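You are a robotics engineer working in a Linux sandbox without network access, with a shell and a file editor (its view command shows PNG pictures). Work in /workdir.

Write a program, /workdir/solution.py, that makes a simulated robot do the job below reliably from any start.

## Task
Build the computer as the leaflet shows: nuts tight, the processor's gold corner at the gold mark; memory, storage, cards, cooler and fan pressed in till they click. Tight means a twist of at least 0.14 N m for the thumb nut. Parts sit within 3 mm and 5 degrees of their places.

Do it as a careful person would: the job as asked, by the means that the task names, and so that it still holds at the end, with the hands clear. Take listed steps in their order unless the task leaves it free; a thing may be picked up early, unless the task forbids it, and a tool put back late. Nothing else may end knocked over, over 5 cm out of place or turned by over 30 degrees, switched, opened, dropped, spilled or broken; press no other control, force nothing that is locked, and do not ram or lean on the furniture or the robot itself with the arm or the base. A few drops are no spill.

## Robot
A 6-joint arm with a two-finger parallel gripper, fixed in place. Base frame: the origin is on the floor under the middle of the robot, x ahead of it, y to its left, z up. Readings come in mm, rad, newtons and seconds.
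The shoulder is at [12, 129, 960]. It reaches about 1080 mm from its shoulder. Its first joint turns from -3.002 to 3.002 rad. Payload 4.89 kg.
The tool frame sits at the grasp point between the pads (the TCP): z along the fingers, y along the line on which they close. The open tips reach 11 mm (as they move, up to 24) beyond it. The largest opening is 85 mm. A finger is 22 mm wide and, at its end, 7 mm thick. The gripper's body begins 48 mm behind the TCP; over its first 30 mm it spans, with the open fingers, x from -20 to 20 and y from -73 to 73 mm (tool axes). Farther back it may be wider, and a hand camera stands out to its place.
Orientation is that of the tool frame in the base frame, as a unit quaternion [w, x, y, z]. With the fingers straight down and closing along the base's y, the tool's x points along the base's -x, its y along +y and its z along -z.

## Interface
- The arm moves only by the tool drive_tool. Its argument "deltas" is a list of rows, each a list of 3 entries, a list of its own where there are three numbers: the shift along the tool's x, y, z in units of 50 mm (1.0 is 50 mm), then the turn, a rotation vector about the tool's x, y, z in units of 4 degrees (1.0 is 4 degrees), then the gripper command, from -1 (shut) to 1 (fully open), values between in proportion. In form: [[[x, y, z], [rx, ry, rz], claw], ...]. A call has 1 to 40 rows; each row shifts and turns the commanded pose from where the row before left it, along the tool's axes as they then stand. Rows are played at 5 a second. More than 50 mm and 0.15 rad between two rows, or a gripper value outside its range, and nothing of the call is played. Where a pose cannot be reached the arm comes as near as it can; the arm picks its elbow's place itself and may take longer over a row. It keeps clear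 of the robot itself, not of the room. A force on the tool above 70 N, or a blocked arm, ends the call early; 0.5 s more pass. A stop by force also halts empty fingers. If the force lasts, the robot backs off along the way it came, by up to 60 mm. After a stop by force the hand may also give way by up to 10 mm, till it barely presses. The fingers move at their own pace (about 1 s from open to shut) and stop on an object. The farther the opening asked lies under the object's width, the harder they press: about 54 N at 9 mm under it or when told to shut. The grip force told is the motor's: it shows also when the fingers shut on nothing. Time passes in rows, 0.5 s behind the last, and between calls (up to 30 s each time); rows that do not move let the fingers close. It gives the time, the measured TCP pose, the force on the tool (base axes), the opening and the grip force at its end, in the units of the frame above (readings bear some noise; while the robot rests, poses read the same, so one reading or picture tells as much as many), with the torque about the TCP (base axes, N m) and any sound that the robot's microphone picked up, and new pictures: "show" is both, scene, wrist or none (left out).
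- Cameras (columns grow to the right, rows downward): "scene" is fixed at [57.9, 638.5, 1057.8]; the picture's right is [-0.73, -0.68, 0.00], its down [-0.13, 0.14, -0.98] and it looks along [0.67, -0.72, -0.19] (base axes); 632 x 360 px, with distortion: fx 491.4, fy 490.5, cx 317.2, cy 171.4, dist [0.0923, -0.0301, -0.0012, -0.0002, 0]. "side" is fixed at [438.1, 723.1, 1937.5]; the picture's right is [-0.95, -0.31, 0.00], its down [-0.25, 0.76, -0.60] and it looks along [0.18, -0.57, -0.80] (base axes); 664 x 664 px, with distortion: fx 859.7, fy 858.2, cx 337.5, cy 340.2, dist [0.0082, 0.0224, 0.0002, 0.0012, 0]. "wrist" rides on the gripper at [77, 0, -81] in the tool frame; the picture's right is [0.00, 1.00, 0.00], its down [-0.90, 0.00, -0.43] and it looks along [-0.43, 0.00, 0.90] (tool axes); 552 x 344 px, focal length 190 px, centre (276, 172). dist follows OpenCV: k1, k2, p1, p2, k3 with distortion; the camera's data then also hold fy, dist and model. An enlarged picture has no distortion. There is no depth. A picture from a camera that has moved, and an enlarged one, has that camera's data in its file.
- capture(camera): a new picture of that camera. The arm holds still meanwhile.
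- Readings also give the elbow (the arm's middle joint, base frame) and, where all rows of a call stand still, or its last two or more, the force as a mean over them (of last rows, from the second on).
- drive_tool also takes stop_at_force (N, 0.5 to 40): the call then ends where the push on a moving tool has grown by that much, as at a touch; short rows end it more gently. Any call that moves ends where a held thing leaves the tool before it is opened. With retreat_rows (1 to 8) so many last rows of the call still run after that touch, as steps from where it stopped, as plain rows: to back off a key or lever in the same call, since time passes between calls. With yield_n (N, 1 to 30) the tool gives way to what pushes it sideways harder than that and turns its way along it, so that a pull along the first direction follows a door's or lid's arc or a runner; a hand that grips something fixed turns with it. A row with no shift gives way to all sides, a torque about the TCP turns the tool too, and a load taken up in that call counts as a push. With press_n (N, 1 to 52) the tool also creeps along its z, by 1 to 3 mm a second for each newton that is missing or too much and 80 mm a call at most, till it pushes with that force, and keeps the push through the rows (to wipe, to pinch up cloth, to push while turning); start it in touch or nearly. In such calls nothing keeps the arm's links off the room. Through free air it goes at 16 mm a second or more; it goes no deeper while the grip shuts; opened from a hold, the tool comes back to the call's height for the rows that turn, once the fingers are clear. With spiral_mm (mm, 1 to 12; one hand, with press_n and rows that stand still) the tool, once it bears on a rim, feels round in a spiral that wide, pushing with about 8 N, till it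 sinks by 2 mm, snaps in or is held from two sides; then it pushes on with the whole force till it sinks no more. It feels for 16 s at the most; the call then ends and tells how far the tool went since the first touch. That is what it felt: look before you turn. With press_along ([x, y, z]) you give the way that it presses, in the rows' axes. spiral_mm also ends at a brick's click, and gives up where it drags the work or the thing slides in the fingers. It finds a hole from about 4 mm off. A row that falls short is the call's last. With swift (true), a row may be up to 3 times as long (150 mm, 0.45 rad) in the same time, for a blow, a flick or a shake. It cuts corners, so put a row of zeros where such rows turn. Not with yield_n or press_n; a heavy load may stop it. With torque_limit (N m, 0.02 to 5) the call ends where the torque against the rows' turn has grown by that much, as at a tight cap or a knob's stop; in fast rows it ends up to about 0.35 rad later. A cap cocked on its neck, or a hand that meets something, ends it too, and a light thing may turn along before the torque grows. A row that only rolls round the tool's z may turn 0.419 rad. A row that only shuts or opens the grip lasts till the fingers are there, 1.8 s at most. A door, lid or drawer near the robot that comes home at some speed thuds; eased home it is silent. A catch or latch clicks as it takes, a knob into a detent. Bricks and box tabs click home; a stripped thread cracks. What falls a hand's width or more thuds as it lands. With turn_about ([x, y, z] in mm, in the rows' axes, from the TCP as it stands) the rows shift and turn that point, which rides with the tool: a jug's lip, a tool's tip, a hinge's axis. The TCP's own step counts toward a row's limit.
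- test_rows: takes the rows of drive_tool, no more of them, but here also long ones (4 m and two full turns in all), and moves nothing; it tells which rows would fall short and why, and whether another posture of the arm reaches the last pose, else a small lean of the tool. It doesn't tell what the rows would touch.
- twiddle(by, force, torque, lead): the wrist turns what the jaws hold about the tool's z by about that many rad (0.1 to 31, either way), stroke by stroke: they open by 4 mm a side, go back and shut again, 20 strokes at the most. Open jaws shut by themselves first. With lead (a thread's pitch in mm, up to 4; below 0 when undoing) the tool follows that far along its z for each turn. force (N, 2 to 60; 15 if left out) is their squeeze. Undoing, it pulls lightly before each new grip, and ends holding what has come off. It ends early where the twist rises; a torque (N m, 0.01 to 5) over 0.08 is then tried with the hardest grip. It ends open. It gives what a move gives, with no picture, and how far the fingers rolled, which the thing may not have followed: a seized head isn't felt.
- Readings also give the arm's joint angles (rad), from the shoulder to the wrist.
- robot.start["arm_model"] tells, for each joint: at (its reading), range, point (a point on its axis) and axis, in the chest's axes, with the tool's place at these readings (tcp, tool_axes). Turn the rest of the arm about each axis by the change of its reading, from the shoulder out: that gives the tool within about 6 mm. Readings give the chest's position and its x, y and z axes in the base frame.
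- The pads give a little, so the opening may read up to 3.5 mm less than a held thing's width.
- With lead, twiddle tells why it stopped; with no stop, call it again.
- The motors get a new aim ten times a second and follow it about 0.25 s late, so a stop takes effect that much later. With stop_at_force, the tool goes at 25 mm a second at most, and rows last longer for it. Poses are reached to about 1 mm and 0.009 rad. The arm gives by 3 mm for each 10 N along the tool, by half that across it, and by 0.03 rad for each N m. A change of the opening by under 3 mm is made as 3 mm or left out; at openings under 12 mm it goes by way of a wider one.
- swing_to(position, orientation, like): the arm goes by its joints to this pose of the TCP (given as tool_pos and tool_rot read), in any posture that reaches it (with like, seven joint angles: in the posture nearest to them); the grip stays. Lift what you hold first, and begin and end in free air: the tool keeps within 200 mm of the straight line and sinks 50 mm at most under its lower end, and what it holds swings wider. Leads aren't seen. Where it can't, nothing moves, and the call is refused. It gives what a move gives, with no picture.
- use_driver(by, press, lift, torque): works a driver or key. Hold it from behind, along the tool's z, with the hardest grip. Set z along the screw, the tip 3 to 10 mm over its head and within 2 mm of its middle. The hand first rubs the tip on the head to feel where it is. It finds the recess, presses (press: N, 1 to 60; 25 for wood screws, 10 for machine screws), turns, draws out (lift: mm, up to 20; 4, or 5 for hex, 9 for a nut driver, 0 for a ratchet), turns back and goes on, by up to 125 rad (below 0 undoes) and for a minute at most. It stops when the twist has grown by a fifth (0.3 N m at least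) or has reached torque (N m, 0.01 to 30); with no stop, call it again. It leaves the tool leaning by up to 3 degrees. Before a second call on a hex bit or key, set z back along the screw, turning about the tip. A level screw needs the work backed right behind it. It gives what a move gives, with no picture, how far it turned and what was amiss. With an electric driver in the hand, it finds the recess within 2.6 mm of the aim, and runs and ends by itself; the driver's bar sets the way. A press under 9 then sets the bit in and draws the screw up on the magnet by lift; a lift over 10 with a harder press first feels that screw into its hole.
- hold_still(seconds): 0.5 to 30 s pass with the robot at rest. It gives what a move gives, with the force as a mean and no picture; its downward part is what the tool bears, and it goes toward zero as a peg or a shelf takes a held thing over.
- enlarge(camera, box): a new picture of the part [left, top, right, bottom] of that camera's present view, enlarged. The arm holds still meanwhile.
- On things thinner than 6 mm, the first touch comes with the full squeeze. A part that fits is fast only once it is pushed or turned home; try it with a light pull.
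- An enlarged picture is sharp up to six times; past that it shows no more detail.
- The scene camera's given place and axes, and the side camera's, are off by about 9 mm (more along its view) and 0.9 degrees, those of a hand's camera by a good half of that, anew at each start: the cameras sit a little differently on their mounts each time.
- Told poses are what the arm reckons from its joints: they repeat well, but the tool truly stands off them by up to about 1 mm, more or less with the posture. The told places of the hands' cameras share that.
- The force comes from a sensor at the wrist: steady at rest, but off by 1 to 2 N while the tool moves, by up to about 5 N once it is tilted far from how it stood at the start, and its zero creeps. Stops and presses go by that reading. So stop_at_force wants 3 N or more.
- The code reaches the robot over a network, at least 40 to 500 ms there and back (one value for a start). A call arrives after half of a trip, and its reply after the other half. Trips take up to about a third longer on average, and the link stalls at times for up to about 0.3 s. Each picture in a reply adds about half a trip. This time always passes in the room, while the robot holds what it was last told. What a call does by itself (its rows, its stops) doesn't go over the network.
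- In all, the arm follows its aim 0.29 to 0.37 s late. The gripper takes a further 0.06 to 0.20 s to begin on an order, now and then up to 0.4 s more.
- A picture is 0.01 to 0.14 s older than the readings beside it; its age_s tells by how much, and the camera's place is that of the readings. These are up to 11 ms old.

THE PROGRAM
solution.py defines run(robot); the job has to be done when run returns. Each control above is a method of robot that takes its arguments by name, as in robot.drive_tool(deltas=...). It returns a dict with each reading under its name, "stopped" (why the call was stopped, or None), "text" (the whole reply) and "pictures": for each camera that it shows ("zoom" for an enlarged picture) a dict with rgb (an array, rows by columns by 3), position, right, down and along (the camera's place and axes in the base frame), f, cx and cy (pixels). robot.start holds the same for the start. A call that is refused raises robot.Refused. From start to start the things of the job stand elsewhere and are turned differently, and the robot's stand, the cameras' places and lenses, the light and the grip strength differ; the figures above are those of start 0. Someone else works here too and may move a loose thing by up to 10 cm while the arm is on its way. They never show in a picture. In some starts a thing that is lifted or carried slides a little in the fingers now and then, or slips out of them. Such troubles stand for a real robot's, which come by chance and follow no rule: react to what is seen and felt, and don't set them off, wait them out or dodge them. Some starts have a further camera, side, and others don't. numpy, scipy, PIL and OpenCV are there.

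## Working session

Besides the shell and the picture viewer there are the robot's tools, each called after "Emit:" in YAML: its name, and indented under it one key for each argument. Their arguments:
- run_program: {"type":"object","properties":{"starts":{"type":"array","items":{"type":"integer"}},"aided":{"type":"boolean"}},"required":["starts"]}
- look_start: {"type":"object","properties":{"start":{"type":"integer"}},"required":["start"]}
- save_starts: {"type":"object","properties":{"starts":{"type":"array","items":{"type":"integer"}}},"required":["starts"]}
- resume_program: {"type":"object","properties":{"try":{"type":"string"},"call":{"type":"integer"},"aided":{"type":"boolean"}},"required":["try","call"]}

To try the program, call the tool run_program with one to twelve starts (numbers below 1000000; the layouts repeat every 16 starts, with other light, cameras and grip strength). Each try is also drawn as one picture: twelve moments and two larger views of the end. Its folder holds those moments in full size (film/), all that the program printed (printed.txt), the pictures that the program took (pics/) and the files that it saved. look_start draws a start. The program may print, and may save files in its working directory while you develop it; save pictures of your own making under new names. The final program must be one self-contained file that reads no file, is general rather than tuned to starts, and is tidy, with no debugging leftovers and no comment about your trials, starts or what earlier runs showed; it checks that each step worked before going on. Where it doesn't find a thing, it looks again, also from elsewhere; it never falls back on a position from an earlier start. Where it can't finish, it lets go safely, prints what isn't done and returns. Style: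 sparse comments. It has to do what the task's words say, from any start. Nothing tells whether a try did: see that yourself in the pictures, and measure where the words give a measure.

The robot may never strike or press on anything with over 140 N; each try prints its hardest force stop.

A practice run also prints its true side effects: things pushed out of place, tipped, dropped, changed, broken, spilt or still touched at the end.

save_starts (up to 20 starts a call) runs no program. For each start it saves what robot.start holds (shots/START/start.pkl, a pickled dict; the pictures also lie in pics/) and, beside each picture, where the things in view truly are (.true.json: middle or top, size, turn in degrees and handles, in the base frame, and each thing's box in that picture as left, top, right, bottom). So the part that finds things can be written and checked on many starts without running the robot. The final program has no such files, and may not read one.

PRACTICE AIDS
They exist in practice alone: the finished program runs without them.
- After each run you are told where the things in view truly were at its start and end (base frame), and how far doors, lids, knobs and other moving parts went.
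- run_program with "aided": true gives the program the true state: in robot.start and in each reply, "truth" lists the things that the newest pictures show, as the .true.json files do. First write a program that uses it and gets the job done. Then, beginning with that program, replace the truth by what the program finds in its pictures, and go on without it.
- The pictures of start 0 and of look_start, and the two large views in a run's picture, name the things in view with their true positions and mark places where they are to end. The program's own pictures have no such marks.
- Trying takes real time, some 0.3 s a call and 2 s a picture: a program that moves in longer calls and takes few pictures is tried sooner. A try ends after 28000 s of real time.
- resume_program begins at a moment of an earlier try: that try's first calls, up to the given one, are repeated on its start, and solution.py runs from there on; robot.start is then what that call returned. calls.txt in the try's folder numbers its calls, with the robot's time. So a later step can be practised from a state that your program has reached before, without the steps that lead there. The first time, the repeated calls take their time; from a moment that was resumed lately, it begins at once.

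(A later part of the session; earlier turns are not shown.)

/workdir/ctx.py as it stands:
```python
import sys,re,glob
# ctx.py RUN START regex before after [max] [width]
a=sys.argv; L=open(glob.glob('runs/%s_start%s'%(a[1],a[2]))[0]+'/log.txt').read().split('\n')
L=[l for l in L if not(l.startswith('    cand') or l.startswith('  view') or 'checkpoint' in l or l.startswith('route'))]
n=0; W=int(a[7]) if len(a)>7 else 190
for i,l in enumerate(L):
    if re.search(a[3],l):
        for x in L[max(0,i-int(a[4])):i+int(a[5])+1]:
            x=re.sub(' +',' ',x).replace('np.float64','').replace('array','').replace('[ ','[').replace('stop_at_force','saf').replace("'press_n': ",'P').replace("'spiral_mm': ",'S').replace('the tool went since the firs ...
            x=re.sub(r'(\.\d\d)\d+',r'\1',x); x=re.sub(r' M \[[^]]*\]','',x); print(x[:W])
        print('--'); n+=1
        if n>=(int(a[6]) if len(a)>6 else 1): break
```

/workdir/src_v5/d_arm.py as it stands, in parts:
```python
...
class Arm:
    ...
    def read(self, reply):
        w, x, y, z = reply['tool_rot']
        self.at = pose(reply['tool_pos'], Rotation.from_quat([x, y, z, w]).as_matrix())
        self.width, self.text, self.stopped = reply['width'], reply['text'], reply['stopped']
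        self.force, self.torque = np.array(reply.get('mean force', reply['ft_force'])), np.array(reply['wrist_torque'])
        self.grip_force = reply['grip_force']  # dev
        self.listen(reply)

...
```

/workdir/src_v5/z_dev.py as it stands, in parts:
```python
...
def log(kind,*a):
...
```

```bash
cd /workdir && for s in 118 134 166 102; do echo "=== $s"; python3 ctx.py 025 $s "START network" 0 60 1 200 | grep -v "view\|route\|confirm" | head -40; done
```

```text
=== 118
START network card VARIANT light True z 50
PLAN network card (([-9, -2, 50], [0.5, 0.0, -0.9], 'y'), 8) 11.3 True
 #27 83.5 n20 at [959.1 -286.1 886.6] e [0.1 -0.2 -0.1] [-1 -3 5] F [-0.3 -0.1 1.5] w 16.4 g 0 
 #29 87.9 n14 at [967.3 -318.6 831.2] e [0.2 -0.5 -0.1] [-1 -1 5] F [-0.5 0.5 1.4] w 16.4 g 0 {'saf': 5} 
 #31 90.8 n7 at [970.9 -330.9 806.5] e [0.3 -0.3 -0.2] [-1 -1 3] F [-0.5 -0.4 1.2] w 16.4 g 0 {'saf': 5} 
 #32 92.4 n2 at [970.4 -330.9 806.6] e [-0.2 -0.3 -0.1] [-1 21 6] F [1.2 -0.8 1.3] w 6.4 g 47 
DRAW couple -0.76 [0.43 1.7 0.13] [-0.76 -0.09 0.09] rise -19.1 w 6.4/7.4
 #33 93.7 n2 at [970.5 -330.9 806.6] e [-2.1 -0.3 -0.1] [-1 26 6] F [-4.8 -0.1 2.3] w 6.4 g 46 
DRAW couple -0.51 [-0.29 -4.3 1.1 ] [-0.51 -0.18 0.21] rise -19.1 w 6.4/7.4
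 #34 95.1 n2 at [970.6 -330.9 806.6] e [-4. -0.3 -0.1] [-2 31 5] F [-9.5 0.3 2.5] w 6.0 g 46 
DRAW couple -0.34 [-0.68 -9. 1.3 ] [-0.34 -0.13 0.27] rise -19.1 w 6.0/7.4
 #35 96.5 n2 at [970.9 -331. 806.7] e [-5.3 -0.4 0. ] [1 36 4] F [-14.2 1.2 2.4] w 6.0 g 46 
DRAW couple -0.18 [-1.57 -13.7 1.2 ] [-0.18 -0.14 0.31] rise -19.0 w 6.0/7.4
 #36 97.9 n2 at [971. -330.9 806.7] e [-6.1 -0.3 0. ] [-1 37 3] F [-15.1 0.1 3.8] w 6.0 g 47 
DRAW couple -0.21 [-0.46 -14.6 2.6 ] [-0.21 -0.09 0.3 ] rise -19.0 w 6.0/7.4
 #37 99.3 n2 at [971.1 -330.9 806.8] e [-7. -0.3 0.1] [-1 43 2] F [-17.7 0.3 3.6] w 6.0 g 46 
DRAW couple -0.20 [-0.66 -17.2 2.4 ] [-0.2 -0.07 0.27] rise -18.9 w 6.0/7.4
 #38 100.7 n2 at [971.2 -330.9 806.8] e [-7.9 -0.3 0.1] [-3 43 2] F [-19.6 0.7 3.9] w 6.0 g 47 
DRAW couple -0.05 [-1.05 -19.1 2.7 ] [-0.05 -0.12 0.3 ] rise -18.9 w 6.0/7.4
 #39 104.6 n15 at [971.6 -330.5 820.4] e [-7.5 0.1 -5.3] [1 45 -4] F [-17.7 -0.8 -5.2] w 6.0 g 47 {'saf': 12} 
DRAWN w 6.0
 #40 106.0 n2 at [971.6 -330.5 820.9] e [-7.5 0.1 -4.8] [1 45 -4] F [-17.8 -0.7 -4.5] w 6.0 g 46 
DRAW couple 0.16 [0.35 -17.35 -5.72] [0.16 -0.17 0.08] rise -6.8 w 6.0/7.4
 #41 107.8 n4 at [971.5 -330.6 822.8] e [-7.6 -0. -4.9] [3 44 -4] F [-17.1 -0.1 -4.6] w 6.0 g 46 {'saf': 12} 
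DRAWN w 6.0
 #42 111.2 n12 at [971.2 -330.4 816.8] e [-7.9 0.2 10.1] [-6 39 -2] F [-22.8 0.8 18.1] w 6.4 g 46 {'saf': 30} 
 #43 113.8 n2 at [969.5 -330.3 816.1] e [-9.6 0.3 9.4] [-10 68 8] F [0.2 -0.3 1.5] w 16.0 g 0 out of reach, approached as far as the arm can: row 1 (row 1: the arm is stretched; short by 0.0 mm and 0.
FAILED network card Failed('it is stuck in the rack')
 #44 115.8 n2 at [969.5 -330.3 816.2] e [0. 0. 0.1] [0 0 0] F [-0.5 -0. 1.5] w 40.0 g 0 
 #45 117.4 n3 at [974.2 -299.4 859.6] e [8.6 0.4 -8. ] [0 0 0] F [-0.6 -0.2 1.2] w 40.0 g 0 
 #46 118.8 n2 at [966.2 -300.3 867.7] e [0.6 -0.5 0.1] [0 -1 -3] F [-0.3 -0.1 1. ] w 40.0 g 0 
START graphics card VARIANT light True z 52
PLAN graphics card None inf True
FAILED graphics card AttributeError("'NoneType' object has no attribute 'T'")
 #47 121.8 n2 at [966.2 -300.2 867.4] e [0.3 -0.1 -0.3] [-1 -1 2] F [-0.2 -0. 0.9] w 40.0 g 0 
 #48 123.3 n3 at [962.2 -269.2 919. ] e [0.2 0.4 -0.2] [-1 -1 2] F [-0.3 -0.4 0.9] w 40.0 g 0 
START drive VARIANT light True z 58
PLAN drive (([-30, 0, 58], [0.6, 0.0, -0.8], 'y'), 16) 20.2 True
 #49 127.3 n7 at [950. -357.7 883.7] e [-0.2 -0.4 0. ] [2 -4 1] F [-0.3 -0.2 1.7] w 24.0 g 0 
 #51 131.8 n15 at [964.6 -397.9 833.2] e [-0.4 0.2 -0.7] [3 -4 -1] F [-0.6 0.2 1.4] w 24.0 g 0 {'saf': 5} 
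=== 134
START network card VARIANT light False z 55
PLAN network card (([-9, -2, 55], [0.5, 0.0, -0.9], 'y'), 8) 11.4 True
 #37 105.3 n19 at [959. -284.8 891.3] e [-0.1 -0. 0.4] [4 3 1] F [-1.4 -0.1 0.2] w 15.6 g 0 
 #39 110.0 n14 at [967.1 -316.9 836.5] e [0.9 -0.4 0.1] [1 0 6] F [-0.7 0.7 0.3] w 15.6 g 0 {'saf': 5} 
 #41 113.3 n7 at [970.5 -330. 811.4] e [0.7 0. 0.1] [2 0 -2] F [-0.9 0.8 0.3] w 15.6 g 0 {'saf': 5} 
 #42 115.5 n2 at [970.3 -329.9 811.5] e [0.5 0.1 0.2] [-2 22 13] F [0.4 -0.2 0.4] w 6.0 g 64 
DRAW couple -0.65 [1.02 1.32 0.09] [-0.65 -0.03 0.43] rise -18.8 w 6.0/6.6
 #43 117.0 n2 at [970.4 -330. 811.5] e [-1.4 0. 0.2] [0 26 10] F [-4.7 1.1 1.3] w 6.0 g 63 
DRAW couple -0.46 [-0.29 -3.8 1. ] [-0.46 -0.02 0.5 ] rise -18.8 w 6.0/6.6
 #44 118.6 n2 at [970.7 -330. 811.6] e [-3.1 0. 0.3] [0 31 9] F [-10.6 1.1 2.2] w 5.6 g 63 
DRAW couple -0.25 [-0.27 -9.7 1.9 ] [-0.25 -0.03 0.55] rise -18.7 w 5.6/6.6
 #45 120.1 n2 at [971. -330.1 811.6] e [-3.8 -0. 0.3] [2 36 9] F [-12.7 2.1 1.9] w 5.6 g 64 
DRAW couple -0.20 [-1.26 -11.8 1.6 ] [-0.2 -0.01 0.56] rise -18.7 w 5.6/6.6
 #46 121.6 n2 at [971.2 -330. 811.8] e [-4.6 0.1 0.5] [-1 38 7] F [-13.7 1.1 2.3] w 6.0 g 64 
DRAW couple -0.18 [-0.26 -12.8 2. ] [-0.18 0.02 0.56] rise -18.5 w 6.0/6.6
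 #47 123.2 n2 at [971.4 -330.1 811.8] e [-5.1 -0. 0.5] [1 42 5] F [-17.7 2.8 2.7] w 6.0 g 63 
DRAW couple 0.02 [-1.94 -16.81 2.4 ] [0.02 -0.05 0.56] rise -18.5 w 6.0/6.6
 #48 126.1 n15 at [970.5 -330.1 815.6] e [-6. -0. -14.7] [5 57 14] F [-0.4 -0.8 0.3] w 5.3 g 63 {'saf': 12} stopped in row 10: touch
DRAW couple -0.50 [1.6 0.51 -0. ] [-0.5 0.1 0.27] rise -14.7 w 5.3/6.6
 #49 128.3 n12 at [970.5 -330.6 816. ] e [-6. -0.5 -14.3] [14 60 14] F [3.1 0.1 -5.5] w 5.3 g 64 {'saf': 12} stopped in row 6: touch
DRAW couple -0.75 [0.69 4. -5.8 ] [-0.75 0.04 0.21] rise -14.3 w 5.3/6.6
 #50 130.7 n12 at [970.3 -330.8 816.6] e [-6.2 -0.7 -13.7] [19 61 17] F [1.9 0.1 -7.9] w 5.3 g 62 {'saf': 12} stopped in row 7: touch
 #51 132.7 n4 at [970.4 -330. 816.4] e [-6.1 0.1 5.1] [5 58 17] F [-2.7 1.7 4.3] w 5.3 g 63 {'saf': 30} 
 #52 135.0 n2 at [970.4 -330. 816.5] e [-6.1 0.1 5.2] [10 58 17] F [0.2 0.5 -0.5] w 16.0 g 0 
FAILED network card Failed('it is stuck in the rack')
 #53 136.9 n2 at [970.4 -329.9 816.4] e [-6.1 0.2 5.1] [10 58 17] F [-1.2 0.7 -0. ] w 40.0 g 0 
 #54 138.7 n3 at [965.6 -300.3 863.5] e [-3.8 -0.3 0.7] [3 40 8] F [-1. 0.3 -0.3] w 40.0 g 0 
 #55 140.2 n2 at [969.7 -300.3 862.7] e [0.3 -0.3 -0.1] [6 2 0] F [-1.3 0.8 -0.3] w 40.0 g 0 
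START graphics card VARIANT light False z 52
PLAN graphics card None inf True
FAILED graphics card AttributeError("'NoneType' object has no attribute 'T'")
 #56 143.2 n2 at [969.8 -300.2 862.8] e [0.2 -0. 0.1] [3 1 0] F [-1.3 0.8 -0.2] w 40.0 g 0 
 #57 144.9 n3 at [962.9 -269.6 914.5] e [0.4 0.7 0.2] [3 1 0] F [-1.1 0.8 -0.4] w 40.0 g 0 
START drive VARIANT light False z 58
PLAN drive (([-30, 0, 58], [0.6, 0.0, -0.8], 'y'), 16) 20.2 True
 #58 148.8 n7 at [950.7 -356.3 883. ] e [0.1 -0.2 0. ] [-4 3 -2] F [-1.4 0.6 0.2] w 24.0 g 0 
 #60 153.7 n15 at [964.4 -397.8 833.8] e [-0.1 -0. 0.4] [-2 2 -3] F [-1.7 1. -0.1] w 24.0 g 0 {'saf': 5} 
 #62 157.1 n7 at [971.4 -416.4 811.9] e [-0. -0.3 0.9] [-3 1 -4] F [-1.9 1. 0. ] w 24.0 g 0 {'saf': 5} 
 #63 159.4 n2 at [970.2 -416.3 812.5] e [-1.2 -0.2 1.5] [-6 40 -1] F [-0.1 -0.5 1.5] w 11.6 g 66 
DRAW couple -1.48 [1.49 1.83 1.54] [-1.48 -0. 0.03] rise -16.5 w 11.6/13.7
=== 166
START network card VARIANT light True z 50
PLAN network card (([-9, -2, 50], [0.5, 0.0, -0.9], 'y'), 8) 11.5 True
 #27 77.5 n20 at [960.1 -286. 886.1] e [0.1 0.3 0.3] [-4 0 0] F [1.1 -0.7 0.6] w 16.4 g 0 
 #29 81.7 n15 at [967.7 -320.5 830.2] e [-0.5 -1. -0.3] [-2 -1 -1] F [0.7 -0.2 0.7] w 16.4 g 0 {'saf': 5} 
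 #31 84.2 n7 at [971.3 -333.2 804.8] e [-0.3 -0.5 -0.8] [-3 -1 1] F [0.7 0. 1.2] w 16.4 g 0 {'saf': 5} 
 #32 86.5 n2 at [970.6 -334.2 805.2] e [-1. -1.5 -0.4] [-6 22 6] F [1.3 -1.5 1.2] w 6.4 g 49 
DRAW couple -0.84 [1.49 0.57 -0.03] [-0.84 0.11 0.17] rise -19.4 w 6.4/7.4
 #33 87.7 n2 at [970.7 -334.1 805.2] e [-2.9 -1.4 -0.4] [-6 27 5] F [-2.9 -2. 0.5] w 6.4 g 48 
DRAW couple -0.67 [2.02 -3.59 -0.7 ] [-0.67 0.12 0.25] rise -19.4 w 6.4/7.4
 #34 89.0 n2 at [970.8 -334.2 805.2] e [-4.8 -1.5 -0.4] [-5 30 6] F [-10.4 -1.1 1.6] w 6.4 g 48 
DRAW couple -0.36 [1.15 -11.09 0.4 ] [-0.36 0.12 0.35] rise -19.4 w 6.4/7.4
 #35 90.2 n2 at [970.9 -334.2 805.2] e [-6.4 -1.5 -0.4] [-5 36 6] F [-13.9 -0.6 2.5] w 6.4 g 48 
DRAW couple -0.22 [0.67 -14.6 1.3 ] [-0.22 0.11 0.38] rise -19.4 w 6.4/7.4
 #36 91.4 n2 at [971.3 -334.1 805.1] e [-7.1 -1.4 -0.5] [-5 41 3] F [-17.9 -0.6 2.4] w 6.4 g 48 
DRAW couple -0.17 [0.68 -18.6 1.2 ] [-0.17 0.15 0.39] rise -19.5 w 6.4/7.4
 #37 92.6 n2 at [971.4 -334.1 805.1] e [-7.8 -1.4 -0.5] [-5 44 2] F [-18.4 -0.2 2.2] w 6.4 g 48 
DRAW couple -0.18 [0.29 -19.1 1. ] [-0.18 0.09 0.36] rise -19.5 w 6.4/7.4
 #38 93.8 n2 at [971.7 -334.1 805.1] e [-8.4 -1.4 -0.5] [-4 46 0] F [-21.6 0. 3.6] w 6.4 g 48 
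DRAW couple 0.02 [0.1 -22.3 2.4] [0.02 0.08 0.36] rise -19.5 w 6.4/7.4
 #39 97.6 n15 at [971.6 -333.9 819.5] e [-8.5 -1.2 -5.1] [0 47 -3] F [-18.7 -1.8 -5.8] w 6.0 g 48 {'saf': 12} 
DRAWN w 6.0
 #40 98.9 n2 at [971.6 -333.8 819.9] e [-8.5 -1.1 -4.7] [0 47 -3] F [-18.9 -1.9 -5.1] w 6.0 g 48 
DRAW couple 0.31 [2. -19.56 -6.34] [0.31 0.1 0.21] rise -6.7 w 6.0/7.4
 #41 100.6 n4 at [971.5 -333.8 820.5] e [-8.6 -1.1 -6.1] [1 48 -3] F [-18.7 -1.1 -6. ] w 6.0 g 48 {'saf': 12} 
DRAWN w 6.0
 #42 103.8 n12 at [971.4 -333.4 814.4] e [-8.7 -0.7 8.8] [-13 44 0] F [-22.1 1. 14.6] w 6.0 g 48 {'saf': 30} 
 #43 105.9 n2 at [970.7 -333.5 809.8] e [-9.4 -0.8 4.2] [-13 63 8] F [2.4 -1.2 -0. ] w 16.0 g 0 out of reach, approached as far as the arm can: row 1 (row 1: the arm is stretched; short by 0.0 mm and 
FAILED network card Failed('it is stuck in the rack')
 #44 107.5 n2 at [970.7 -333.5 809.8] e [0. 0. 0.] [0 0 0] F [0.6 -0.6 0.1] w 40.0 g 0 
 #45 108.9 n3 at [975.2 -302.1 857.4] e [8.6 0.7 -3.8] [0 0 0] F [0.5 -1.7 0.3] w 40.0 g 0 
 #46 110.1 n2 at [966.4 -303.3 861.4] e [-0.2 -0.5 0.2] [0 0 0] F [1. -1.2 0.1] w 40.0 g 0 
START graphics card VARIANT light True z 52
PLAN graphics card None inf True
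FAILED graphics card AttributeError("'NoneType' object has no attribute 'T'")
 #47 112.8 n2 at [966.4 -303.2 861.4] e [-0.1 -0.1 0.1] [0 0 0] F [0.8 -1.2 -0. ] w 40.0 g 0 
 #48 114.2 n3 at [963.4 -272.7 913. ] e [1. -0.3 0.3] [0 0 0] F [0.8 -0.7 -0.3] w 40.0 g 0 
START drive VARIANT light True z 66
PLAN drive (([-30, 0, 66], [0.6, 0.0, -0.8], 'y'), 16) 20.3 True
 #49 118.0 n7 at [949.9 -358. 890.7] e [-0.1 -0.4 0.1] [-5 2 -2] F [0.1 -0.1 0.3] w 22.0 g 0 
 #51 122.4 n15 at [963.5 -399.1 840.9] e [-1.3 0.3 -0.2] [-1 4 -1] F [0.7 -0.5 0. ] w 22.0 g 0 {'saf': 5} 
=== 102
START network card VARIANT light False z 50
PLAN network card (([-9, -2, 50], [0.5, 0.0, -0.9], 'y'), 8) 11.3 True
 #27 79.6 n19 at [958.1 -285.4 885.6] e [-0.6 0. -0.2] [-4 3 2] F [0.3 -1.7 1. ] w 16.1 g 0 
 #29 83.6 n14 at [965.3 -317.1 830.2] e [-1.5 0.2 -0.6] [-4 4 -2] F [0.2 -1.4 1.2] w 16.1 g 0 {'saf': 5} 
 #31 86.2 n7 at [969.6 -330.6 805.4] e [-1. 0.1 0.1] [-4 4 -2] F [0.8 -0.9 1.2] w 16.1 g 0 {'saf': 5} 
 #32 87.8 n2 at [971. -329.9 805.4] e [0.4 0.8 0.1] [-10 25 -17] F [17.8 -4.7 1.1] w 8.4 g 52 
DRAW couple -1.90 [3.76 16.97 -0.13] [-1.9 0.05 -0.8 ] rise -18.9 w 8.4/7.4
 #33 89.0 n2 at [971.1 -330. 805.5] e [-1.5 0.7 0.2] [-7 29 -14] F [18.2 -4.1 0.9] w 7.9 g 52 
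DRAW couple -2.06 [3.15 17.41 -0.3 ] [-2.06 -0.02 -0.79] rise -18.8 w 7.9/7.4
 #34 90.3 n2 at [971.2 -330.1 805.5] e [-3.4 0.6 0.2] [-4 34 -13] F [8.9 -2.3 1.9] w 7.9 g 52 
DRAW couple -1.50 [1.38 8.1 0.7 ] [-1.5 -0.04 -0.54] rise -18.8 w 7.9/7.4
 #35 91.5 n2 at [971.3 -330.1 805.5] e [-5.3 0.6 0.2] [-2 36 -11] F [-1.1 -3.1 1.6] w 7.9 g 51 
DRAW couple -0.95 [2.2 -1.89 0.4 ] [-0.95 0.01 -0.32] rise -18.8 w 7.9/7.4
 #36 92.7 n2 at [971.4 -330.1 805.5] e [-7.2 0.6 0.2] [-1 41 -12] F [-7.4 -1.4 2.3] w 7.9 g 52 
DRAW couple -0.64 [0.52 -8.2 1.1 ] [-0.64 -0.02 -0.19] rise -18.8 w 7.9/7.4
 #37 93.9 n2 at [971.5 -330.4 805.5] e [-9.1 0.3 0.2] [2 44 -8] F [-18.3 0.6 3.2] w 7.9 g 52 
DRAW couple -0.02 [-1.45 -19.1 2. ] [-0.02 -0.03 0.06] rise -18.8 w 7.9/7.4
 #38 97.8 n15 at [971.2 -330.3 819.2] e [-9.4 0.4 -5.1] [6 43 -6] F [-15.9 -1.5 -4.8] w 7.9 g 52 {'saf': 12} 
DRAWN w 7.9
DRAW couple 0.25 [0.6 -16.72 -6.01] [0.25 0.01 0.09] rise -7.1 w 7.9/7.4
 #39 99.4 n4 at [971.3 -330.4 822. ] e [-9.3 0.3 -4.3] [6 43 -6] F [-16.1 -1.2 -4.7] w 7.6 g 52 {'saf': 12} 
DRAWN w 7.6
DRAW couple 0.27 [0.31 -16.88 -5.9 ] [0.27 -0.05 0.08] rise -6.3 w 7.6/7.4
 #40 101.0 n4 at [979. -330.4 829.1] e [-1.6 0.3 0.8] [2 1 0] F [0.5 -1. 0.7] w 4.8 g 50 {'saf': 12} 
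DRAWN w 4.8
 #41 102.8 n5 at [975.2 -328.7 849.2] e [-1.6 0.7 0.9] [2 4 0] F [0.6 -1.3 0.4] w 4.8 g 50 
 #42 108.0 n22 at [820.8 2.8 868.2] e [-1.7 0.3 1. ] [1 -2 0] F [0.8 -1.1 0.6] w 4.8 g 50 
 #43 109.2 n2 at [822. 2.2 867.1] e [-0.5 -0.3 -0.1] [1 -2 0] F [1. -1.1 0.7] w 4.8 g 50 
base tray [0.1 0.6 -0.1 0.3 0.1 -0.9] sup 0.82 550
register [0.3 0. 0.4 0.2 -0.6 -0.7] sup 0.96 446
held network card [-1.1 0.4 1.5 1.6 -16.9 -2. ] [-1.5 0.6 2.1 -1.1 -23.5 -2.1] sup 0.77 0.70 gain 0.00 [278, 389] SLID
base tray [0.7 0.6 0.1 -0.7 0.1 -0.8] sup 0.77 549
register [0. 0.4 0.1 0.5 -0.7 -0.1] sup 0.95 446
held network card [-1.6 0.4 1.6 -1.2 -27.8 -0. ] [-2. 0.5 2. -2.3 -28.5 -0.3] sup 0.80 0.75 gain 0.00 [283, 386] SLID
 #48 114.5 n14 at [822.5 3.2 812.7] e [0.3 0.8 15.6] [1 -1 0] F [0.9 -0.6 1.9] w 4.8 g 50 {'saf': 4} stopped in row 13: touch
 #49 116.0 n2 at [822.6 3.3 812.7] e [0.4 0.9 -0. ] [-4 6 -1] F [0.6 -0.8 1.3] w 13.9 g 0 
 #50 117.6 n4 at [822.6 3.3 903.2] e [0.4 0.9 0.5] [-4 6 -1] F [0.6 -0.9 0.8] w 13.9 g 0 
START graphics card VARIANT light False z 52
PLAN graphics card (([-25, -7, 52], [0.3, 0.0, -1.0], 'y'), 28) 28.0 True
 #51 123.1 n14 at [972.2 -345.6 886.3] e [0.8 0.1 -0.9] [0 2 3] F [-0.4 -2. 1.5] w 40.0 g 0 
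```

```bash
cd /workdir && python3 - <<'E'
import glob,re
for f in sorted(glob.glob('runs/02[2-5]_start*/log.txt')):
    L=open(f).read().split('\n')
    for i,l in enumerate(L):
        m=re.match(r'PLAN graphics card \(\((\[.*?\]), (\[.*?\]), .*?\), (-?\d+)\)',l)
        if m and abs(int(m[3]))>0:
            out=[]
            for k in L[i+1:i+90]:
                if k.startswith('PLAN') or k.startswith('START'): break
                if k.startswith('DRAW couple'): out.append(k.split()[2]+'@'+k.split('rise ')[1].replace(' w ',' w'))
                elif k.startswith(('DRAWN','MISHAP','FAILED','RESULT')): out.append(k[:45])
                elif k.startswith('held'): out.append('held'+k[18:].split(']')[1]+']')
            print(f[5:18],m[1],m[2],m[3],'|',' ; '.join(out)[:700]);print()
E
```

```text
022_start34/l [-10, -7, 66] [0.7, 0.0, -0.7] 26 | MISHAP graphics card Lost('it slipped from th

022_start36/l [5, -7, 59] [0.6, 0.0, -0.8] 6 | held [  1.5   0.9   0.4 -17.4 -35.2 -19.6] ; held [  1.7   1.   -0.6 -16.9 -36.5 -18.3] ; RESULT graphics card caught 0 height 7.4 ; held [  1.4   1.2   0.1 -15.7 -31.  -16.3]

022_start38/l [-10, -7, 59] [0.7, 0.0, -0.7] 32 | 

022_start38/l [-10, -7, 59] [0.8, 0.0, -0.6] 30 | 

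022_start38/l [-25, -7, 59] [0.7, 0.0, -0.7] 32 | 

022_start38/l [-25, -7, 66] [0.8, 0.0, -0.6] 32 | 

022_start38/l [-25, -7, 66] [0.7, 0.0, -0.7] 28 | 

022_start38/l [-25, -7, 66] [0.7, 0.0, -0.7] 28 | 

022_start38/l [-25, -7, 66] [0.7, 0.0, -0.7] 28 | MISHAP graphics card Lost('it slipped from th

022_start38/l [-25, -7, 59] [0.7, 0.0, -0.7] 30 | 

022_start38/l [-25, -7, 66] [0.7, 0.0, -0.7] 26 | 

022_start38/l [-25, -7, 66] [0.7, 0.0, -0.7] 28 | MISHAP graphics card Lost('it slipped from th

022_start38/l [-25, -7, 59] [0.7, 0.0, -0.7] 30 | 

022_start38/l [-25, -7, 66] [0.7, 0.0, -0.7] 24 | 

022_start38/l [-25, -7, 66] [0.7, 0.0, -0.7] 22 | MISHAP graphics card Failed('it could not be 

022_start38/l [-25, -7, 66] [0.7, 0.0, -0.7] 22 | held [  5.9   1.    8.9   8.5  92.9 -22.6] ; held [  5.8   0.7   8.8  10.   97.3 -22.5] ; RESULT graphics card caught 1 height 1.4

022_start41/l [5, -7, 59] [0.7, 0.0, -0.7] 4 | held [ 1.7  2.   2.5  6.5 11.2 -3.7] ; held [ 1.9  1.3  2.6  2.4  2.8 -2.7] ; RESULT graphics card caught 0 height 8.3 ; held [ 1.9  1.6  2.7  0.4 17.2 -5.4]

022_start45/l [5, -7, 59] [0.7, 0.0, -0.7] 18 | MISHAP graphics card Failed('it could not be  ; FAILED graphics card ValueError('Non-positive

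023_start52/l [5, -7, 59] [0.6, 0.0, -0.8] 8 | held [  3.4   0.6   0.    2.  -46.4  -9.9] ; held [  4.3   0.4   0.5   1.  -44.5  -9.9] ; held [  3.6   0.6  -0.5   0.3 -46.2  -6.4] ; held [  3.8   0.6   0.1   0.1 -45.1  -5.5] ; held [  3.6   0.5  -0.2  -0.  -45.8  -5.6]

023_start57/l [5, -7, 59] [0.7, 0.0, -0.7] 4 | held [  0.9  -0.2  -1.7   0.3 -56.6   3.6] ; held [  1.1   0.   -1.4  -0.5 -59.9   4.9] ; held [  0.6  -0.2  -1.5  -1.1 -61.7   4.3] ; held [  1.   -0.1  -1.   -0.2 -56.1   2.1] ; held [  0.8  -0.3  -1.3  -0.3 -60.2   1.3]

023_start61/l [5, -7, 59] [0.7, 0.0, -0.7] 18 | held [ -4.6   0.7  -7.8   1.3 -58.6   5.2] ; held [   3.3    0.7    1.3    6.6 -223.4   -2. ] ; held [   3.8    0.7    0.4    3.4 -147.6    0.9] ; held [   3.9    0.6    0.5    1.5 -146.9    1.8] ; held [   4.     0.9    1.3    3.5 -144.     1.2] ; held [   3.7    0.8    0.5    2.9 -146.     2.3]

024_start66/l [5, -7, 59] [0.5, 0.0, -0.9] 24 | -0.34@-8.7 w22.7/25.3 ; -0.07@-8.6 w22.4/25.3 ; -1.05@-7.1 w21.1/25.3 ; -0.51@-7.1 w21.1/25.3 ; -0.15@-7.1 w21.1/25.3 ; -0.18@-7.1 w21.1/25.3 ; -0.20@-7.1 w21.1/25.3 ; held [  2.1   0.6   6.4 -17.  -15.9   9.2] ; held [  1.6   0.6   5.8 -15.3 -11.1   7.1] ; RESULT graphics card caught 1 height -0.9

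024_start68/l [5, -7, 66] [0.4, 0.0, -0.9] 8 | -0.09@-8.9 w16.8/18.2 ; held [-0.8 -1.   1.6 13.4  8.8  3.7] ; RESULT graphics card caught 1 height -1.5

024_start70/l [-10, -7, 59] [0.4, 0.0, -0.9] 26 | 

024_start70/l [-10, -7, 59] [0.4, 0.0, -0.9] 26 | -0.78@-9.1 w22.4/25.5 ; -0.37@-9.0 w22.4/25.5 ; -0.15@-9.0 w22.0/25.5 ; -0.18@-9.0 w22.0/25.5 ; -0.16@-9.0 w22.0/25.5 ; -0.23@-9.0 w22.0/25.5 ; -0.19@-9.0 w22.0/25.5 ; MISHAP graphics card Lost('it slipped from th ; MISHAP graphics card Failed('it was not found

024_start82/l [5, -7, 59] [0.5, 0.0, -0.9] 24 | -0.32@-8.5 w22.4/25.3 ; -0.16@-8.5 w22.4/25.3 ; -0.12@-8.7 w22.4/25.3 ; held [  3.2   0.4   4.4 -19.3  -7.1   3.2] ; RESULT graphics card caught 1 height 3.0

024_start86/l [-10, -7, 66] [0.3, 0.0, -1.0] 26 | -0.31@-9.0 w21.1/22.5 ; -0.13@-8.9 w21.1/22.5 ; held [ 1.3 -0.3  5.3 10.8 11.8  6.4] ; held [-0.2 -0.9  8.7 15.9 14.   8.6] ; RESULT graphics card caught 0 height 0.4 ; MISHAP graphics card Failed('it would not cli

024_start93/l [5, -7, 66] [0.4, 0.0, -0.9] 18 | -0.26@-9.7 w18.3/20.7 ; -0.08@-9.6 w18.3/20.7 ; held [-3.   0.1  6.6 16.5 -6.4 14.2] ; held [-3.3 -0.   7.  17.7 -5.2 13. ] ; RESULT graphics card caught 0 height 0.6 ; MISHAP graphics card Failed('it would not cli

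025_start102/ [-25, -7, 52] [0.3, 0.0, -1.0] 28 | -0.45@-8.0 w25.6/29.4 ; -0.01@-7.9 w25.6/29.4 ; DRAWN w 25.2 ; -0.04@-9.1 w25.2/29.4 ; -0.11@-10.8 w25.2/29.4 ; -0.19@-12.3 w24.8/29.4 ; 0.10@-6.2 w23.6/29.4 ; DRAWN w 23.6 ; 0.06@-8.1 w23.6/29.4 ; DRAWN w 16.1 ; held [  -0.1   -0.1    7.3  -22.  -130.9    1.2] ; held [   0.     0.     7.2  -21.9 -135.3    1.1]

025_start109/ [-25, -7, 52] [0.5, 0.0, -0.9] 16 | -0.82@-10.8 w23.1/24.0 ; -0.40@-10.8 w23.1/24.0 ; -0.08@-10.8 w23.1/24.0 ; DRAWN w 22.4 ; 0.93@-3.1 w18.9/24.0 ; 0.03@-2.5 w18.9/24.0 ; DRAWN w 18.9 ; -0.02@-2.8 w18.9/24.0 ; DRAWN w 18.9 ; -0.01@-3.2 w18.9/24.0 ; DRAWN w 18.9 ; -0.05@-3.0 w18.9/24.0 ; DRAWN w 18.9 ; FAILED graphics card Failed('it is stuck in t

025_start114/ [-25, -7, 52] [0.4, 0.0, -0.9] 24 | -0.18@-10.2 w25.5/27.6 ; -0.11@-10.2 w25.5/27.6 ; DRAWN w 24.4 ; -0.01@-4.5 w23.3/27.6 ; DRAWN w 23.3 ; 0.06@-6.4 w23.3/27.6 ; DRAWN w 22.6 ; 0.06@-6.2 w22.6/27.6 ; DRAWN w 22.6 ; 0.02@-8.2 w22.6/27.6 ; 0.17@-7.7 w15.9/27.6 ; DRAWN w 15.9 ; held [  0.6   0.7   8.1  -9.4 -66.1   3. ] ; held [  0.6   0.7   8.2  -8.1 -68.6   2.4]

025_start130/ [-25, -7, 52] [0.4, 0.0, -0.9] 24 | -0.15@-9.0 w24.8/27.6 ; -0.08@-4.2 w23.1/27.6 ; FAILED graphics card Lost('it slipped from th

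025_start146/ [-25, -7, 52] [0.4, 0.0, -0.9] 24 | -0.72@-8.2 w23.9/27.6 ; -0.45@-8.2 w23.9/27.6 ; -0.13@-8.1 w23.9/27.6 ; 0.11@-6.4 w22.0/27.6 ; -1.86@-8.3 w22.0/27.6 ; -1.42@-7.9 w22.0/27.6 ; -1.04@-7.5 w22.0/27.6 ; -1.03@-9.1 w21.7/27.6 ; FAILED graphics card Failed('it is stuck in t

025_start182/ [-25, -7, 52] [0.3, 0.0, -1.0] 28 | -1.12@-7.2 w24.8/29.4 ; -0.79@-7.1 w24.8/29.4 ; -0.25@-7.1 w24.8/29.4 ; -0.16@-7.1 w24.8/29.4 ; -0.16@-7.2 w24.8/29.4 ; -0.25@-7.3 w24.8/29.4 ; -0.19@-7.2 w24.8/29.4 ; DRAWN w 24.8 ; -0.13@-7.8 w24.8/29.4 ; FAILED graphics card Failed('it is stuck in t

025_start98/l [-25, -7, 52] [0.5, 0.0, -0.9] 24 | -1.45@-9.0 w28.1/28.0 ; -1.10@-9.0 w28.1/28.0 ; -0.80@-9.0 w28.1/28.0 ; -0.40@-9.0 w28.1/28.0 ; -0.14@-9.0 w28.1/28.0 ; 0.04@-10.1 w27.6/28.0 ; -2.36@-8.2 w24.0/28.0 ; DRAWN w 23.6 ; -2.22@-10.0 w23.6/28.0 ; DRAWN w 23.2 ; FAILED graphics card Failed('it is stuck in t
```

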